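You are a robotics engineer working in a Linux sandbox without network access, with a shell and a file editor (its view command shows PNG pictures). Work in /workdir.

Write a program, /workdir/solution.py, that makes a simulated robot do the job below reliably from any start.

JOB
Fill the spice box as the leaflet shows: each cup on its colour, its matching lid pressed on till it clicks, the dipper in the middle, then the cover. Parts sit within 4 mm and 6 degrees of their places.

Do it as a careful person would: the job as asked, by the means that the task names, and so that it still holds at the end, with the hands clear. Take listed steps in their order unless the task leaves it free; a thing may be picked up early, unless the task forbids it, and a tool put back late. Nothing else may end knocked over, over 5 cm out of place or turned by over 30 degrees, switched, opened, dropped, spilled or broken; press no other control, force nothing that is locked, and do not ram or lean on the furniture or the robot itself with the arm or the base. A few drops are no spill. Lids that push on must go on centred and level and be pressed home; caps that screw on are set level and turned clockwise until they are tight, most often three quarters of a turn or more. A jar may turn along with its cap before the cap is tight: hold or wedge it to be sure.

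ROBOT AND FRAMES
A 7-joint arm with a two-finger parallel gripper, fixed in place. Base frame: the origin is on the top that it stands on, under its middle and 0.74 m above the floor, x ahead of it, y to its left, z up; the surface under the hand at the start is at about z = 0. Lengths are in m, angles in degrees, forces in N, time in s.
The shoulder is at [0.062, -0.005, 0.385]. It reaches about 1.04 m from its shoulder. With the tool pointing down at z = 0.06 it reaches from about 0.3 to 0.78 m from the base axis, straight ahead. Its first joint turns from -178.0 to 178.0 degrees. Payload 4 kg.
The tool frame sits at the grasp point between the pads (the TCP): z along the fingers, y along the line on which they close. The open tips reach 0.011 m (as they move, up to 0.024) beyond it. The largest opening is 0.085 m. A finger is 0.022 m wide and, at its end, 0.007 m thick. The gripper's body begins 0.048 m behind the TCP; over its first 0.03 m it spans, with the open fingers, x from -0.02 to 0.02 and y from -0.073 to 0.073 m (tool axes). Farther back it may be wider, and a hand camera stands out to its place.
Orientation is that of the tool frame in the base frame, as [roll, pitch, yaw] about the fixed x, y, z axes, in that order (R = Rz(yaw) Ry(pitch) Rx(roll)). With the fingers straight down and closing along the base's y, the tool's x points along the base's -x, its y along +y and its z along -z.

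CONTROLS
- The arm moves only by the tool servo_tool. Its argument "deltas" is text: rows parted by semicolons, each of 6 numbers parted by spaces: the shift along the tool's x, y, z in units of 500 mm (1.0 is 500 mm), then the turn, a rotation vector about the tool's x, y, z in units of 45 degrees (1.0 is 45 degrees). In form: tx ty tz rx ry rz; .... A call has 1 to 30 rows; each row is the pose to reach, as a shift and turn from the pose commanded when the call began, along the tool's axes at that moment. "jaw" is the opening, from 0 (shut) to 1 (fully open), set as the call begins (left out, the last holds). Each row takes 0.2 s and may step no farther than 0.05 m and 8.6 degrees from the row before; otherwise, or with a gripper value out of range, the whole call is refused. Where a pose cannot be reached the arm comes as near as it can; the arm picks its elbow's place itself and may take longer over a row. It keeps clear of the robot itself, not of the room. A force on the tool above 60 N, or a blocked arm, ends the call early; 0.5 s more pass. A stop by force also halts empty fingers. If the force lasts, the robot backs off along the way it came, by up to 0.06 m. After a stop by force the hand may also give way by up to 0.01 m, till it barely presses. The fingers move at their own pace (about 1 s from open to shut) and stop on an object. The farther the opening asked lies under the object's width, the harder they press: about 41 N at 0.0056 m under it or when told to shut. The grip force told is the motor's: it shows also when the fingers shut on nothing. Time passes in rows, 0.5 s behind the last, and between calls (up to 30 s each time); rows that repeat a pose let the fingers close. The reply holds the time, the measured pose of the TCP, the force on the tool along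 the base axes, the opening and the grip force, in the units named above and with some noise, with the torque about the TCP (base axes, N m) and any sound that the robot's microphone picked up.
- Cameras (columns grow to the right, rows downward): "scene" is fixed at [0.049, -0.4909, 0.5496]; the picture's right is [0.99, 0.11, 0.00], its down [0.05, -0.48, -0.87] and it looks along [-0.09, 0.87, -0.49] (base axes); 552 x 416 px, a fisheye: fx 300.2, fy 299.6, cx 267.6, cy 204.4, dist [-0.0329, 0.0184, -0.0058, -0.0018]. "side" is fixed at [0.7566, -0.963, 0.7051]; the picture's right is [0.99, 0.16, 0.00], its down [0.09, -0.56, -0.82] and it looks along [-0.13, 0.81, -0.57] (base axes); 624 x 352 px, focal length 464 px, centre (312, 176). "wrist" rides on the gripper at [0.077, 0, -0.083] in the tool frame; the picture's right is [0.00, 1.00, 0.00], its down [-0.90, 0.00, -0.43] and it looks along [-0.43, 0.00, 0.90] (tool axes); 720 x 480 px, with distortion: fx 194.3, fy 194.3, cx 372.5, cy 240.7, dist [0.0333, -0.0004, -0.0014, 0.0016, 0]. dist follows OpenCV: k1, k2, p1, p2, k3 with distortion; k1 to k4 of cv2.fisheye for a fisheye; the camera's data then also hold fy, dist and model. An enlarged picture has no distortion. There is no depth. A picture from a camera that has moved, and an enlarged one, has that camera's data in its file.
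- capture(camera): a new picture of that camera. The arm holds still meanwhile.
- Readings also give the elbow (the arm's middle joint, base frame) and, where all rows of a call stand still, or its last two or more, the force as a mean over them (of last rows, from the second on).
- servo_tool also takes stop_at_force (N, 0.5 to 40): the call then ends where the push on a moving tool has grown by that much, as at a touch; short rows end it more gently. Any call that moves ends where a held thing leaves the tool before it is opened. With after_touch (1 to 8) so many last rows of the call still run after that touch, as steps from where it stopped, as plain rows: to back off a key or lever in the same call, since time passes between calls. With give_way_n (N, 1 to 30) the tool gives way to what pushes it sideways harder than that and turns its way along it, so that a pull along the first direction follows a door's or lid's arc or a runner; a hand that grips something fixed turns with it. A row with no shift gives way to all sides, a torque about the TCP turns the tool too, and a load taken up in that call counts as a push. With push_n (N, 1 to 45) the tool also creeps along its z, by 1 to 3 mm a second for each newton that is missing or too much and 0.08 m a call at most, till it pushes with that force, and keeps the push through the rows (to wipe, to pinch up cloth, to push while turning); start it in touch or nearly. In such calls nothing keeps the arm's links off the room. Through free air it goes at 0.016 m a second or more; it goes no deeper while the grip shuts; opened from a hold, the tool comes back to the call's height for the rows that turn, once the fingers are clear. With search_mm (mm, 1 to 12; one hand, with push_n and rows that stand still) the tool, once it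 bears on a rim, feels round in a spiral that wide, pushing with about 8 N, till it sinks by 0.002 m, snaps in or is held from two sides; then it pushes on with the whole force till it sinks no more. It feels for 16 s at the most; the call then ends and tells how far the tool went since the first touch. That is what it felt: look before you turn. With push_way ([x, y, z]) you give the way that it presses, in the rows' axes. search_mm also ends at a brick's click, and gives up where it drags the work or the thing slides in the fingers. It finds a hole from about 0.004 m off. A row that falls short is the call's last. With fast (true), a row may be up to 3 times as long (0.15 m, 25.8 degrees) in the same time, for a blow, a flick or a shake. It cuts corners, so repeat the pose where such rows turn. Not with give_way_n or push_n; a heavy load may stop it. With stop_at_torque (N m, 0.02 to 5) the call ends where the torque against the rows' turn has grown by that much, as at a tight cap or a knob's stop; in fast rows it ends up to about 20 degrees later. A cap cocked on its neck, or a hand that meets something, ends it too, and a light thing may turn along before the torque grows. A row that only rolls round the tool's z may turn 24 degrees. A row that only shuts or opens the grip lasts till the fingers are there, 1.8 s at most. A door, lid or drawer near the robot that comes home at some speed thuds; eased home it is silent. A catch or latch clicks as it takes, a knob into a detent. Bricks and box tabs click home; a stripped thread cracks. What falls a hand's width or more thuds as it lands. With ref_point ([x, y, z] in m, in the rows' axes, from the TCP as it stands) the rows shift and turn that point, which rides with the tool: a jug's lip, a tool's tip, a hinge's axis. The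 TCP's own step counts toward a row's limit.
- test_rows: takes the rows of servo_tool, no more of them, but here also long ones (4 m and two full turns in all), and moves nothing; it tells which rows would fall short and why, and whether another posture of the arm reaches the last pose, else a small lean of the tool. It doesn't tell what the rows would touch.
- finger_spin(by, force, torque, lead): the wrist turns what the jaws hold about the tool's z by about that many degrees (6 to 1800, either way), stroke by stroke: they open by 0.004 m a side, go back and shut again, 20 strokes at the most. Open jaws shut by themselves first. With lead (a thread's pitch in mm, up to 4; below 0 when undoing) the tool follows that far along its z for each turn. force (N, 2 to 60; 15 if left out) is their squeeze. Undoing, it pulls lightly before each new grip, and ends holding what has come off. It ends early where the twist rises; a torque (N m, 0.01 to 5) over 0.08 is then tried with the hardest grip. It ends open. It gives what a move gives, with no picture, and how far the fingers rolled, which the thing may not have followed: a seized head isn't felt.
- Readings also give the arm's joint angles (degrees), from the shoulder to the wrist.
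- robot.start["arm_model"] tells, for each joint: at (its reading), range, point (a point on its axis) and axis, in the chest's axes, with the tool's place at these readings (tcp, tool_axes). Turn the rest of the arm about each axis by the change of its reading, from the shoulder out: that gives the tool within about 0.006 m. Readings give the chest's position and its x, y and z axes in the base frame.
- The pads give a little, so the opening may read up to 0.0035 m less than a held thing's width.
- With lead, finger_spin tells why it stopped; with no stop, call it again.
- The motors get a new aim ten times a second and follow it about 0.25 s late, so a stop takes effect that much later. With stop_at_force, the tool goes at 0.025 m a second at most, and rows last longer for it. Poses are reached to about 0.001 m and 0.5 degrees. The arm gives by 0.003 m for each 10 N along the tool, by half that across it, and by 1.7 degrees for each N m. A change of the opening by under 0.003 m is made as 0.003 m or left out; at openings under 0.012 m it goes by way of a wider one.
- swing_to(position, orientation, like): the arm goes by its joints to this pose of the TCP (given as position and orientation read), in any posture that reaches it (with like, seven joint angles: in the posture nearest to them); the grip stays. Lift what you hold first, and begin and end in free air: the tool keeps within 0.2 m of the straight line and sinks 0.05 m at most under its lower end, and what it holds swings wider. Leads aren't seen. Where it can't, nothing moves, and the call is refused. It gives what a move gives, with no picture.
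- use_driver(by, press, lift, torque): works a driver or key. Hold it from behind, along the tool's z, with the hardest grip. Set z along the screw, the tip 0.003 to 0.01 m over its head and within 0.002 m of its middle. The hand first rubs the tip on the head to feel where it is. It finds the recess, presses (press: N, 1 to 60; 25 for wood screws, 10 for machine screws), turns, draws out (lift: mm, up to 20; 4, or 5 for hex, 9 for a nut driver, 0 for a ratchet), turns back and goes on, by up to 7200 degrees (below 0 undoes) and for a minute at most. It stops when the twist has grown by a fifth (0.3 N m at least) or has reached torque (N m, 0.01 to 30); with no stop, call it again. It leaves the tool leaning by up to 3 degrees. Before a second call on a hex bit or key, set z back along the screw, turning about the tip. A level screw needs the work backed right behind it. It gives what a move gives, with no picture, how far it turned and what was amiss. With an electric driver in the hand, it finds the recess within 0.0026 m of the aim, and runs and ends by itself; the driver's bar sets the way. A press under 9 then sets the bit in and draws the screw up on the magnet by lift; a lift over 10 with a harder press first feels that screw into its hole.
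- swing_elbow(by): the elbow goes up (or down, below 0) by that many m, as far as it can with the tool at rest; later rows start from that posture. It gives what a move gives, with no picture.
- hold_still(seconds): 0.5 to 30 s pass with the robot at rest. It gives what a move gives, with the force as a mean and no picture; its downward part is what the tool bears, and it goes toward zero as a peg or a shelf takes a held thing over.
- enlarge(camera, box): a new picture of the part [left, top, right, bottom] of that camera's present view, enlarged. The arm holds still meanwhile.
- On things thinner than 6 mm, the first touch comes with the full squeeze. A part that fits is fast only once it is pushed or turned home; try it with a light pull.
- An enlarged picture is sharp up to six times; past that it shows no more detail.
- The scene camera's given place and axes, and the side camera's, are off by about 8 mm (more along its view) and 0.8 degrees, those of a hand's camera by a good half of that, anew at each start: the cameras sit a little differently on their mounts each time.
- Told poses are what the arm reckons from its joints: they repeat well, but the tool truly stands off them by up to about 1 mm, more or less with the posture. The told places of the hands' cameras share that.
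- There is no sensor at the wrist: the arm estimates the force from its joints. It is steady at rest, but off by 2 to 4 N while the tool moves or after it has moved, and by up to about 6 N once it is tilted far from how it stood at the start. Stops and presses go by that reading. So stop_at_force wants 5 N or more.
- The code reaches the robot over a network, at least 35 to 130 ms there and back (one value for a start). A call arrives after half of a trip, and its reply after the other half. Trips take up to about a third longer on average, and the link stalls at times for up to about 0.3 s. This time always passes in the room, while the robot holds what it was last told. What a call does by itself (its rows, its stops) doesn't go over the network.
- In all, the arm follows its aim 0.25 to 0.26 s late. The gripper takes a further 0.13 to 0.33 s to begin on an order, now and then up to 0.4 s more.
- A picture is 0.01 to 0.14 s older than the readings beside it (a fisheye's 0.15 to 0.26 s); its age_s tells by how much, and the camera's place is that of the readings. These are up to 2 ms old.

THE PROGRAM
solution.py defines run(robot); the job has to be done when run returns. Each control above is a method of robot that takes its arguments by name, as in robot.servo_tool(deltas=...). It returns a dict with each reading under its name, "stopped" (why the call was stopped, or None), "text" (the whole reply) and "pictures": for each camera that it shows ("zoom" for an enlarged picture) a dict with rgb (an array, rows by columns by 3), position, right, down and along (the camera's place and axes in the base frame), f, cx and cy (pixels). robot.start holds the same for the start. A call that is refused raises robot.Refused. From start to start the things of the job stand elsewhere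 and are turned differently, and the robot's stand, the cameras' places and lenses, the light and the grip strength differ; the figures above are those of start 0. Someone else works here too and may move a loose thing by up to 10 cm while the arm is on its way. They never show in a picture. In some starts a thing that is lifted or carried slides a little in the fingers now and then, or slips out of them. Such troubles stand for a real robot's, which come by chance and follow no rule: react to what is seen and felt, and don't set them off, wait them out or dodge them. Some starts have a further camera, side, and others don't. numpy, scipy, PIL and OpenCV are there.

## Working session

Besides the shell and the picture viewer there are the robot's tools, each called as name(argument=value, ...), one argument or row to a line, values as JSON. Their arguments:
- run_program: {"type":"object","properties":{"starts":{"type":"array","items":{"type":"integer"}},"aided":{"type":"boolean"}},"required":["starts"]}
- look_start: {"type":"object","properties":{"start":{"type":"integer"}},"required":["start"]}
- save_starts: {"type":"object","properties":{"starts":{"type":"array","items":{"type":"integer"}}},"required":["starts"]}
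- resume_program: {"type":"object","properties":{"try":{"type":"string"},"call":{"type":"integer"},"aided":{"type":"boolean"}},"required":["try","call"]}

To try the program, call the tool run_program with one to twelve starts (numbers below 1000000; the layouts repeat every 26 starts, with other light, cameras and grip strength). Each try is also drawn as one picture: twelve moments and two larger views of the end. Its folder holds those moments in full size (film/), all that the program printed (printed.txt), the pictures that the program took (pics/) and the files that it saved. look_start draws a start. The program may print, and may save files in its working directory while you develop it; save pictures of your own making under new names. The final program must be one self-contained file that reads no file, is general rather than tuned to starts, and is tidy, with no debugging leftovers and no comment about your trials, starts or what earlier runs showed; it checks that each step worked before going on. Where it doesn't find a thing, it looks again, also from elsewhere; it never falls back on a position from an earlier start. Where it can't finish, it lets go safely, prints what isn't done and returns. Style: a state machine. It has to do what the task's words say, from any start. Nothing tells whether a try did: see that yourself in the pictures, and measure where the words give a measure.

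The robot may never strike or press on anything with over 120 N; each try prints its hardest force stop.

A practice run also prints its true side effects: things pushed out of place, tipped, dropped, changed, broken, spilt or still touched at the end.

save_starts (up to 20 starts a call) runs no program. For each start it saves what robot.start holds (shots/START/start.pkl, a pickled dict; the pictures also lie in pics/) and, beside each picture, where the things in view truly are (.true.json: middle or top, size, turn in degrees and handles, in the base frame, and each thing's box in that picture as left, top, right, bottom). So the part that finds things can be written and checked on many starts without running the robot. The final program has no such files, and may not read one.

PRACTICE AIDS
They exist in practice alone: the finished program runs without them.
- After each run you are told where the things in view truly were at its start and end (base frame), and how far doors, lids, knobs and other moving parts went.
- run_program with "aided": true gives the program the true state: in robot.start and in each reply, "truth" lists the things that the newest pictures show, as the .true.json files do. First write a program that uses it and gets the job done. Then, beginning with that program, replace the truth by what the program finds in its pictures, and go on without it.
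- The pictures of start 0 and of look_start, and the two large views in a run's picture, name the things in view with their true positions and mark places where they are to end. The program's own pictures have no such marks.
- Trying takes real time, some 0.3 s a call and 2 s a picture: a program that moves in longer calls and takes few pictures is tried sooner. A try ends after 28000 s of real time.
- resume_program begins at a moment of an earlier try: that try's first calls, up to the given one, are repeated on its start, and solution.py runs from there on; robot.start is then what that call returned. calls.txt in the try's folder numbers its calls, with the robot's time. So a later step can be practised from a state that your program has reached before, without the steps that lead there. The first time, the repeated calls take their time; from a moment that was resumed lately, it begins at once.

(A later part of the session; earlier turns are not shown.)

```bash
cd /workdir && cat t5.py t6.py t9.py t11.py; cat lay2.py | head -30; ls runs runs/009_start0; tail -40 runs/007_start4/printed.txt | cut -c1-400
```

```text
from dev import *
C=load('abcdef'); np.set_printoptions(precision=4,suppress=True,legacy='1.25',linewidth=200); ims=[]; cal={}
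ls=C.least_squares
def spy(fn,*a,**k):
    r=ls(fn,*a,**k); spy.r=r; return r
C.least_squares=spy
for f in sorted(glob.glob('runs/009*/survey.pkl')):
    eye,S,T,_=survey(C,f); t=time.time()
    box=C.calibrate(eye,T['spice box'],S['cal']); cal[f]=(eye.error,box)
    print(f,(C.origin(eye.error)*1000).round(1),C.turn_of(eye.error).round(2),err(C,box,T['spice box']),len(spy.r.fun),np.median(np.abs(spy.r.fun)).round(2),round(time.time()-t,1))
    for g in ('cal','over'):
      for s in S[g]:
        if s.shows(C.carry(box,C.BOX.edges[:,:3])).mean()<0.6: continue
        p,q=C.fit(C.BOX,C.nudged(C.BOX,box,C.grid([0],[0],C.around(0.012,0.003),[0],[0],[0])),[s],C.freedoms(turns=(0,0,1)),0.002); print('      %.2f'%q,err(C,p,box),end='')
      print()
pickle.dump(cal,open('cal.pkl','wb'))
from dev import *
C=load('abcdef'); np.set_printoptions(precision=2,suppress=True,legacy='1.25',linewidth=200); ims=[]; cal=pickle.load(open('cal.pkl','rb'))
F={}
def feat(s,P):
    if not s.shows(P).all(): return None
    c=np.log(np.median(C.sample(s.rgb,s.pixels(P)),0)+10.); ref=np.log(np.percentile(s.rgb[::4,::4].max(-1),70)+10)
    return [c[0]-c[1],c[2]-c[1],c.max()-ref]
for f in sorted(glob.glob('runs/009*/survey.pkl')):
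    eye,S,T,TT=survey(C,f); eye.error,box=cal[f]; eye.calibrated=True
    disc=lambda r,h:np.array([k*r*C.heading(a)+h*C.UP for k in(0.5,1) for a in range(0,360,30)])
    for k,(cn,ln) in enumerate(zip(['turmeric','chilli','salt','cardamom','pepper'],C.COLOUR_NAMES)):
        for s in S['cal']: F.setdefault((ln,'label'),[]).append(feat(s,C.carry(box,disc(0.017,0.0124)+0.062*C.heading(C.SEAT_BEARINGS[k]))))
        for s in S['tile']:
            if TT[cn+' cup']['tilt']==0: F.setdefault((ln,'cup'),[]).append(feat(s,C.carry(T[cn+' cup'],disc(0.015,0.0317))))
            if TT[ln+' knobbed lid']['tilt']==0: F.setdefault((ln,'lid'),[]).append(feat(s,C.carry(T[ln+' knobbed lid'],disc(0.004,0.026))))
    O=S['over']
    places=C.patch([0.35,0],0.85,0.008,0.012); places=places[(C.norm(places)<1.0)&(C.norm(places)>0.2)&(places[:,0]>-0.15)]
    t1=time.time(); cov,q2=C.find_cover(places[C.norm(places-C.origin(box))>0.2],O); t2=time.time()
    if q2<0.3 or 'start0' in f: cov=T['spice box cover']
    brd,q3=C.find_board(box,cov,O); t3=time.time()
    lf,q4=C.find_leaflet(brd,O); t4=time.time()
    print(f[5:16],'cover',err(C,cov,T['spice box cover']),'%.2f'%q2,'board',err(C,brd,T['pale work board']),'%.2f'%q3,'leaf',err(C,lf,T['spice box leaflet']),'%.2f'%q4,np.diff([t1,t2,t3,t4]).round(1))
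    ims+=[draw(C,s,[(C.BOX,box,(255,0,255)),(C.COVER,cov,(255,255,0)),(C.BOARD,brd,(255,0,0)),(C.LEAFLET,lf,(0,0,255))]) for s in O[1:3]]
sheet(ims[:4],2,'v/a.png')
for k,v in sorted(F.items()):
    v=np.array([x for x in v if x is not None]); print(k,len(v),np.median(v,0),v.min(0),v.max(0))
from dev import *
C=load('abcdef'); np.set_printoptions(precision=2,suppress=True,legacy='1.25',linewidth=200); ims=[]; cal=pickle.load(open('cal.pkl','rb'))
sp=C.spot
def spot(room,shape,*a):
    r=sp(room,shape,*a); shape is C.DIPPER and print('     ',[round(x[1],2) for x in r]); return r
C.spot=spot
for f in sorted(glob.glob('runs/009*/survey.pkl')):
    eye,S,T,TT=survey(C,f); eye.error,box=cal[f]; eye.calibrated=True
    room=C.Room(); room.box.pose=box; room.board.pose=T['pale work board']; room.leaflet.pose=T['spice box leaflet']; room.cover.pose=T['spice box cover']
    places=C.carry(room.board.pose,C.grid(np.arange(-0.62,0.1,0.004),np.arange(-0.3,0.3,0.004),[0.])); t=time.time()
    C.take_stock(room,room.parts[:-1],places,S['tile'])
    print(f,'%.1fs'%(time.time()-t),' | '.join(p.name+(' NONE' if p.pose is None else ' %.0f t%.0f/%d'%(1000*C.norm(centre(C,p)-TT[NAMES[p.name]]['centre']),C.tilt(p.pose),TT[NAMES[p.name]]['tilt'])) for p in room.parts[:-1]),room.dipper.pose is not None and (round(C.bearing(room.dipper.pose[:3,0])),TT['brass dipper']['yaw']))
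from dev import *
from lay2 import ALL
C=load('abcdefg'); np.set_printoptions(precision=2,suppress=True,legacy='1.25',linewidth=200)
rng=np.random.default_rng(0)
def tp(t): return C.shifted(C.spin(float(t['yaw'])),[*t['centre'][:2],max(t['foot_top_z'][0],0)])
for s,T in ALL.items():
    room=C.Room()
    if 'pale work board' not in T: continue
    room.board.pose=tp(T['pale work board']); room.leaflet.pose=tp(T['spice box leaflet']) if 'spice box leaflet' in T else room.board.pose@C.frame([0,0.27,0])
    for t in [room.box]+room.parts: t.pose=tp(T[NAMES[t.name]])
    out=[]; t0=time.time(); start=C.hand_pose([0.45,0,0.2],0.)
    for t in room.parts:
        if t.colour is not None: g=room.box.pose@C.frame(0.062*C.heading(C.SEAT_BEARINGS[t.colour])+[0,0,0.012+(0.035 if t.shape is C.LID else 0)])
        else: g=room.box.pose@C.frame([0,0,0.012])
        goals=g@C.spin(C.ALL_ROUND if t.shape.round else np.zeros(1))
        gr=C.choose_grasp(room,t,goals,start,[])
        if gr is None: out.append(t.name+' NONE')
        else:
            pick=t.pose@gr.tool; goal,c=C.landing(room,t,gr,goals,pick); start=goal@gr.tool
            out.append('%d/%d/%d'%(C.yaw_and_lean(gr.tool)[1][1].round(),C.twist_of(pick),C.twist_of(start))+('w%d'%(gr.width*1000) if t.shape is C.DIPPER else ''))
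        t.pose=g
    print(s,'%.0fs'%(time.time()-t0),' '.join(out))
import json,glob,numpy as np
ALL={}
for s in range(26):
    T={}
    for f in glob.glob(f'shots/{s}/pics/*.true.json'):
        d=json.load(open(f)); d=d if isinstance(d,list) else d.get('things',d)
        for t in d: T[t['name']]=t
    ALL[s]=T
if __name__=='__main__':
  print(ALL[4].keys()); print(ALL[4]['spice box leaflet'])
  for s,T in ALL.items():
    b=T.get('pale work board'); l=T.get('spice box leaflet'); x=T.get('spice box'); c=T.get('spice box cover')
    def rel(t):
        if t is None or b is None: return None
        a=np.radians(b['yaw']); R=np.array([[np.cos(a),np.sin(a)],[-np.sin(a),np.cos(a)]])
        return (R@(np.array(t['centre'][:2])-b['centre'][:2])).round(3).tolist(), round(t['yaw']-b['yaw'])
    print(s,len(T),'board',b and (b['centre'][:2],b['yaw']),'leaf',rel(l),'box',rel(x),'cover',rel(c),'base',rel(dict(centre=[0,0],yaw=0)))
runs:
003_start15
004_start4
005_start4
006_start4
007_start4
008_start0
008_start19
009_start0
009_start1
009_start15
009_start6
009_start9

runs/009_start0:
calls.txt
film
film.png
pics
printed.txt
solution.py
survey.pkl
at 12.2 [0.6492, 0.1153, 0.0526] [180.0, 0.0, 44.9] F [-0.5, 0.2, -0.7] T [-0.09, -0.08, -0.03] 0.0725 0.0 []
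grip 14.3 [0.6493, 0.1153, 0.0527] [180.0, -0.1, 44.9] F [-0.4, 0.3, -0.6] T [-0.12, -0.06, -0.03] 0.0499 21.7 ['mean force: [-0.39, 0.18, -0.68]']
lift 15.4 [0.6482, 0.1158, 0.1102] [180.0, 0.0, 44.9] F [-0.3, -0.8, -1.1] T [0.19, -0.05, 0.04] 0.0499 20.7 []
    [('salt cup', [0.648, 0.115, 0.09], 0)]
over 20.2 [0.4616, 0.0056, 0.0821] [179.9, -0.1, 116.9] F [1.0, 0.1, -0.5] T [-0.13, 0.28, 0.12] 0.0499 21.4 []
    [('salt cup', [0.462, 0.005, 0.062], 0)]
STOPPED stopped in row 12: the force on the tool changed by as much as was asked; the commanded pose now lies on the row's line, as far along as the tool got
down 23.2 [0.4615, 0.0063, 0.0647] [179.9, -0.1, 116.9] F [0.6, -0.5, 0.5] T [0.04, 0.16, -0.06] 0.0499 21.6 ["stopped in row 12: the force on the tool changed by as much as was asked; the commanded pose now lies on the row's line, as far along as the tool got"]
    [('salt cup', [0.462, 0.006, 0.045], 0)]
open 24.4 [0.4615, 0.0063, 0.0646] [179.9, -0.1, 116.9] F [0.9, -0.7, 0.0] T [0.07, 0.13, -0.05] 0.062 0.0 ['mean force: [0.89, -0.73, 0.09]']
    [('salt cup', [0.462, 0.006, 0.045], 0)]
at 30.5 [0.48, 0.1418, 0.0485] [179.9, -0.1, 45.2] F [-0.1, -0.2, 0.0] T [0.08, -0.06, 0.04] 0.0378 0.0 []
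grip 32.4 [0.48, 0.1418, 0.0484] [179.9, -0.1, 45.2] F [0.0, -0.2, 0.1] T [0.05, -0.03, 0.05] 0.016 26.7 ['mean force: [-0.13, -0.22, 0.07]']
lift 33.8 [0.4802, 0.1414, 0.1306] [179.9, -0.1, 45.2] F [-0.5, -0.5, -0.4] T [0.08, -0.16, -0.07] 0.016 26.8 []
    [('white knobbed lid', [0.48, 0.142, 0.107], 0)]
    [('white knobbed lid', [0.462, 0.006, 0.087], 0)]
z 0.105 38.5 [0.4608, 0.0061, 0.1049] [179.9, -0.1, 45.2] F [0.2, -0.2, -0.1] T [-0.01, 0.0, -0.06] 0.016 26.8 ['mean force: [0.21, -0.39, -0.25]']
z 0.104 39.6 [0.4617, 0.0061, 0.104] [179.9, -0.1, 45.2] F [-0.7, 0.7, 0.0] T [-0.1, -0.04, -0.07] 0.016 26.4 ['mean force: [-0.69, 0.6, -0.13]']
z 0.103 40.8 [0.4615, 0.006, 0.1029] [179.9, -0.1, 45.2] F [-0.5, -0.2, 0.2] T [0.04, -0.16, 0.04] 0.016 25.9 ['mean force: [-0.5, -0.11, 0.03]']
z 0.102 41.9 [0.4615, 0.0052, 0.1017] [179.9, -0.1, 45.2] F [0.0, 0.2, -0.3] T [0.01, -0.02, 0.13] 0.016 26.4 ['mean force: [-0.03, 0.14, -0.28]']
z 0.101 43.1 [0.4617, 0.0061, 0.1017] [179.9, -0.1, 45.2] F [0.3, -0.2, 0.0] T [0.08, -0.02, -0.01] 0.016 26.2 ['mean force: [0.24, -0.24, -0.09]']
z 0.100 44.2 [0.4618, 0.0062, 0.0996] [179.9, -0.1, 45.2] F [1.3, -0.7, 0.5] T [0.15, 0.18, 0.16] 0.016 27.4 ['mean force: [1.19, -0.66, 0.41]']
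z 0.099 45.4 [0.4618, 0.0062, 0.0996] [179.9, -0.1, 45.2] F [1.2, -0.8, 0.6] T [0.18, 0.17, 0.16] 0.016 26.0 ['mean force: [1.2, -0.68, 0.56]']
z 0.098 46.7 [0.4615, 0.0053, 0.0972] [179.9, -0.2, 45.2] F [0.7, -0.9, -0.1] T [0.15, 0.1, 0.24] 0.016 26.4 ['mean force: [0.62, -0.84, -0.04]']
z 0.097 47.8 [0.4616, 0.0061, 0.0971] [179.9, -0.1, 45.2] F [0.9, -1.0, -0.3] T [0.07, 0.01, 0.16] 0.016 26.7 ['mean force: [0.86, -1.03, -0.36]']
z 0.096 49.0 [0.4617, 0.0061, 0.0964] [179.9, -0.1, 45.2] F [1.6, 0.1, 0.1] T [0.12, 0.15, 0.1] 0.016 26.7 ['mean force: [1.48, -0.02, 0.15]']
z 0.095 50.1 [0.4612, 0.0061, 0.0963] [179.8, -0.2, 45.2] F [2.4, -0.1, 1.8] T [0.11, 0.06, 0.11] 0.016 26.1 ['mean force: [2.29, -0.05, 1.6]']
z 0.094 51.3 [0.4617, 0.0061, 0.0961] [179.8, -0.2, 45.2] F [0.7, 0.2, 8.7] T [0.12, 0.15, 0.12] 0.016 26.6 ['mean force: [0.48, 0.14, 8.5]']
z 0.093 52.4 [0.4616, 0.0056, 0.0951] [179.7, -0.3, 45.2] F [0.4, -0.1, 14.3] T [0.05, 0.17, 0.08] 0.016 26.3 ['mean force: [0.35, -0.03, 13.95]', 'heard: snap']
z 0.092 53.6 [0.4618, 0.0057, 0.0936] [179.7, -0.2, 45.2] F [-0.9, -0.9, 17.3] T [0.11, 0.01, 0.16] 0.016 25.8 ['mean force: [-0.81, -0.9, 17.0]']
z 0.091 54.7 [0.462, 0.0057, 0.0935] [179.7, -0.2, 45.2] F [-2.6, -0.9, 25.1] T [0.14, 0.13, 0.17] 0.016 26.8 ['mean force: [-2.39, -1.05, 23.74]']
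z 0.090 55.9 [0.4622, 0.0057, 0.0933] [179.6, -0.3, 45.2] F [-2.9, -1.2, 29.5] T [0.09, 0.05, 0.18] 0.016 26.6 ['mean force: [-2.6, -1.27, 30.07]']
z 0.089 57.0 [0.4623, 0.006, 0.0931] [179.4, -0.3, 45.2] F [-3.9, -2.6, 39.2] T [0.06, 0.17, 0.18] 0.016 26.4 ['mean force: [-3.53, -2.89, 38.78]']
z 0.088 58.2 [0.4625, 0.0063, 0.0929] [179.4, -0.4, 45.2] F [-4.1, -2.4, 47.5] T [0.02, 0.14, 0.15] 0.016 26.6 ['mean force: [-4.89, -1.94, 49.62]']
    [('spice box', [0.406, -0.022, 0.024], 0), ('salt cup', [0.463, 0.006, 0.045], 0), ('white knobbed lid', [0.463, 0.006, 0.071], 0)]
up 59.2 [0.4624, 0.0064, 0.0929] [179.3, -0.5, 45.2] F [-1.5, -1.5, 41.3] T [0.04, 0.21, 0.18] 0.0156 26.6 []
    [('spice box', [0.406, -0.022, 0.024], 0), ('salt cup', [0.46, 0.007, 0.045], 0), ('white knobbed lid', [0.46, 0.007, 0.072], 0)]
```

View /workdir/start0/pics/000_scene.png

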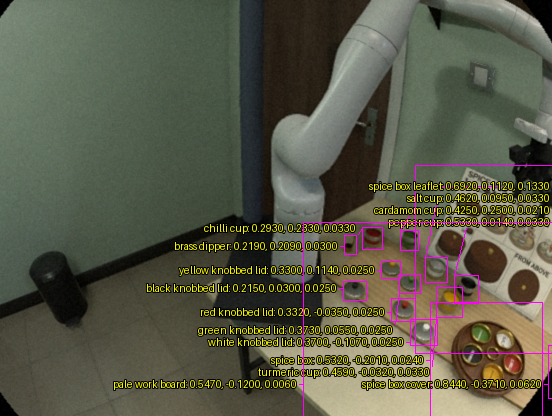

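```bash
cd /workdir && ls runs/009_start0/pics | head -40; cat runs/009_start0/pics/*zoom.json | head -c 1500; echo; head -12 runs/009_start0/calls.txt | cut -c1-200; python3 -c "
import cv2,glob
print([cv2.imread(f).shape for f in sorted(glob.glob('runs/009_start0/pics/*zoom.png'))])"; df -h /workdir | tail -1; free -m; du -sh runs
```

```text
000_scene.json
000_scene.png
000_side.json
000_side.png
000_wrist.json
000_wrist.png
004_zoom.json
004_zoom.png
006_zoom.json
006_zoom.png
009_zoom.json
009_zoom.png
011_zoom.json
011_zoom.png
015_zoom.json
015_zoom.png
018_zoom.json
018_zoom.png
022_zoom.json
022_zoom.png
024_zoom.json
024_zoom.png
027_zoom.json
027_zoom.png
029_zoom.json
029_zoom.png
032_zoom.json
032_zoom.png
034_zoom.json
034_zoom.png
037_zoom.json
037_zoom.png
{"position": [0.1326, -0.4057, 0.4508], "right": [-0.9848, -0.1734, 0.0011], "down": [-0.1704, 0.969, 0.1788], "along": [-0.0321, 0.1759, -0.9839], "f": 204.1, "cx": 363.8, "cy": 240.5, "age_s": 0.03}{"position": [0.429, -0.1877, 0.4502], "right": [-0.451, -0.8925, -0.0042], "down": [-0.8777, 0.4426, 0.1837], "along": [-0.1621, 0.0865, -0.983], "f": 204.1, "cx": 363.8, "cy": 240.5, "age_s": 0.051}{"position": [0.4291, 0.1869, 0.4508], "right": [0.4511, -0.8925, -0.0032], "down": [-0.8768, -0.4439, 0.1848], "along": [-0.1663, -0.0806, -0.9828], "f": 204.1, "cx": 363.8, "cy": 240.5, "age_s": 0.042}{"position": [0.1323, 0.4055, 0.4505], "right": [0.9855, -0.17, 0.0007], "down": [-0.1674, -0.9697, 0.1783], "along": [-0.0297, -0.1758, -0.984], "f": 204.1, "cx": 363.8, "cy": 240.5, "age_s": 0.03}{"position": [0.5707, -0.2186, 0.2989], "right": [-0.3925, -0.9197, 0.0006], "down": [-0.8551, 0.3652, 0.3681], "along": [-0.3387, 0.144, -0.9298], "f": 567.6, "cx": 347.8, "cy": 414.1, "age_s": 0.029}{"position": [0.5456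, -0.1063, 0.2848], "right": [0.9903, -0.1389, -0.003], "down": [-0.1144, -0.8276, 0.5496], "along": [-0.0789, -0.5439, -0.8354], "f": 535.0, "cx": 349.9, "cy": 431.6, "age_s": 0.05}{"position": [0.4734, -0.277, 0.2845], "right": [-0.7851, 0.6194, 0.0049], "down": [0.519, 0.6535, 0.5509], "along": [0.3381, 0.4351, -0.8346], "f": 630.9, "cx": 341.3, "cy": 435.6, "age_s": 0.028}{"position": [0.5876, -0.3375, 0.2599], "right": [-0.9276, -0.3736, -0.001], "down": [-0.2634, 0.65
1 2.8 s servo_tool
2 5.6 s servo_tool
3 5.8 s enlarge
4 9.2 s servo_tool
5 9.3 s enlarge
6 13.0 s servo_tool
7 13.1 s enlarge
8 16.6 s servo_tool
9 16.7 s enlarge
10 20.5 s servo_tool
11 23.9 s servo_tool
12 24.1 s enlarge
[(482, 720, 3), (482, 720, 3), (482, 720, 3), (482, 720, 3), (482, 720, 3), (482, 720, 3), (482, 720, 3), (482, 720, 3), (482, 720, 3), (482, 720, 3), (482, 720, 3), (482, 720, 3), (482, 720, 3)]
/dev/vda        252G  1.9G   80G   3% /
               total        used        free      shared  buff/cache   available
Mem:            3984         335        3642          13         225        3649
Swap:              0           0           0
298M	runs
```

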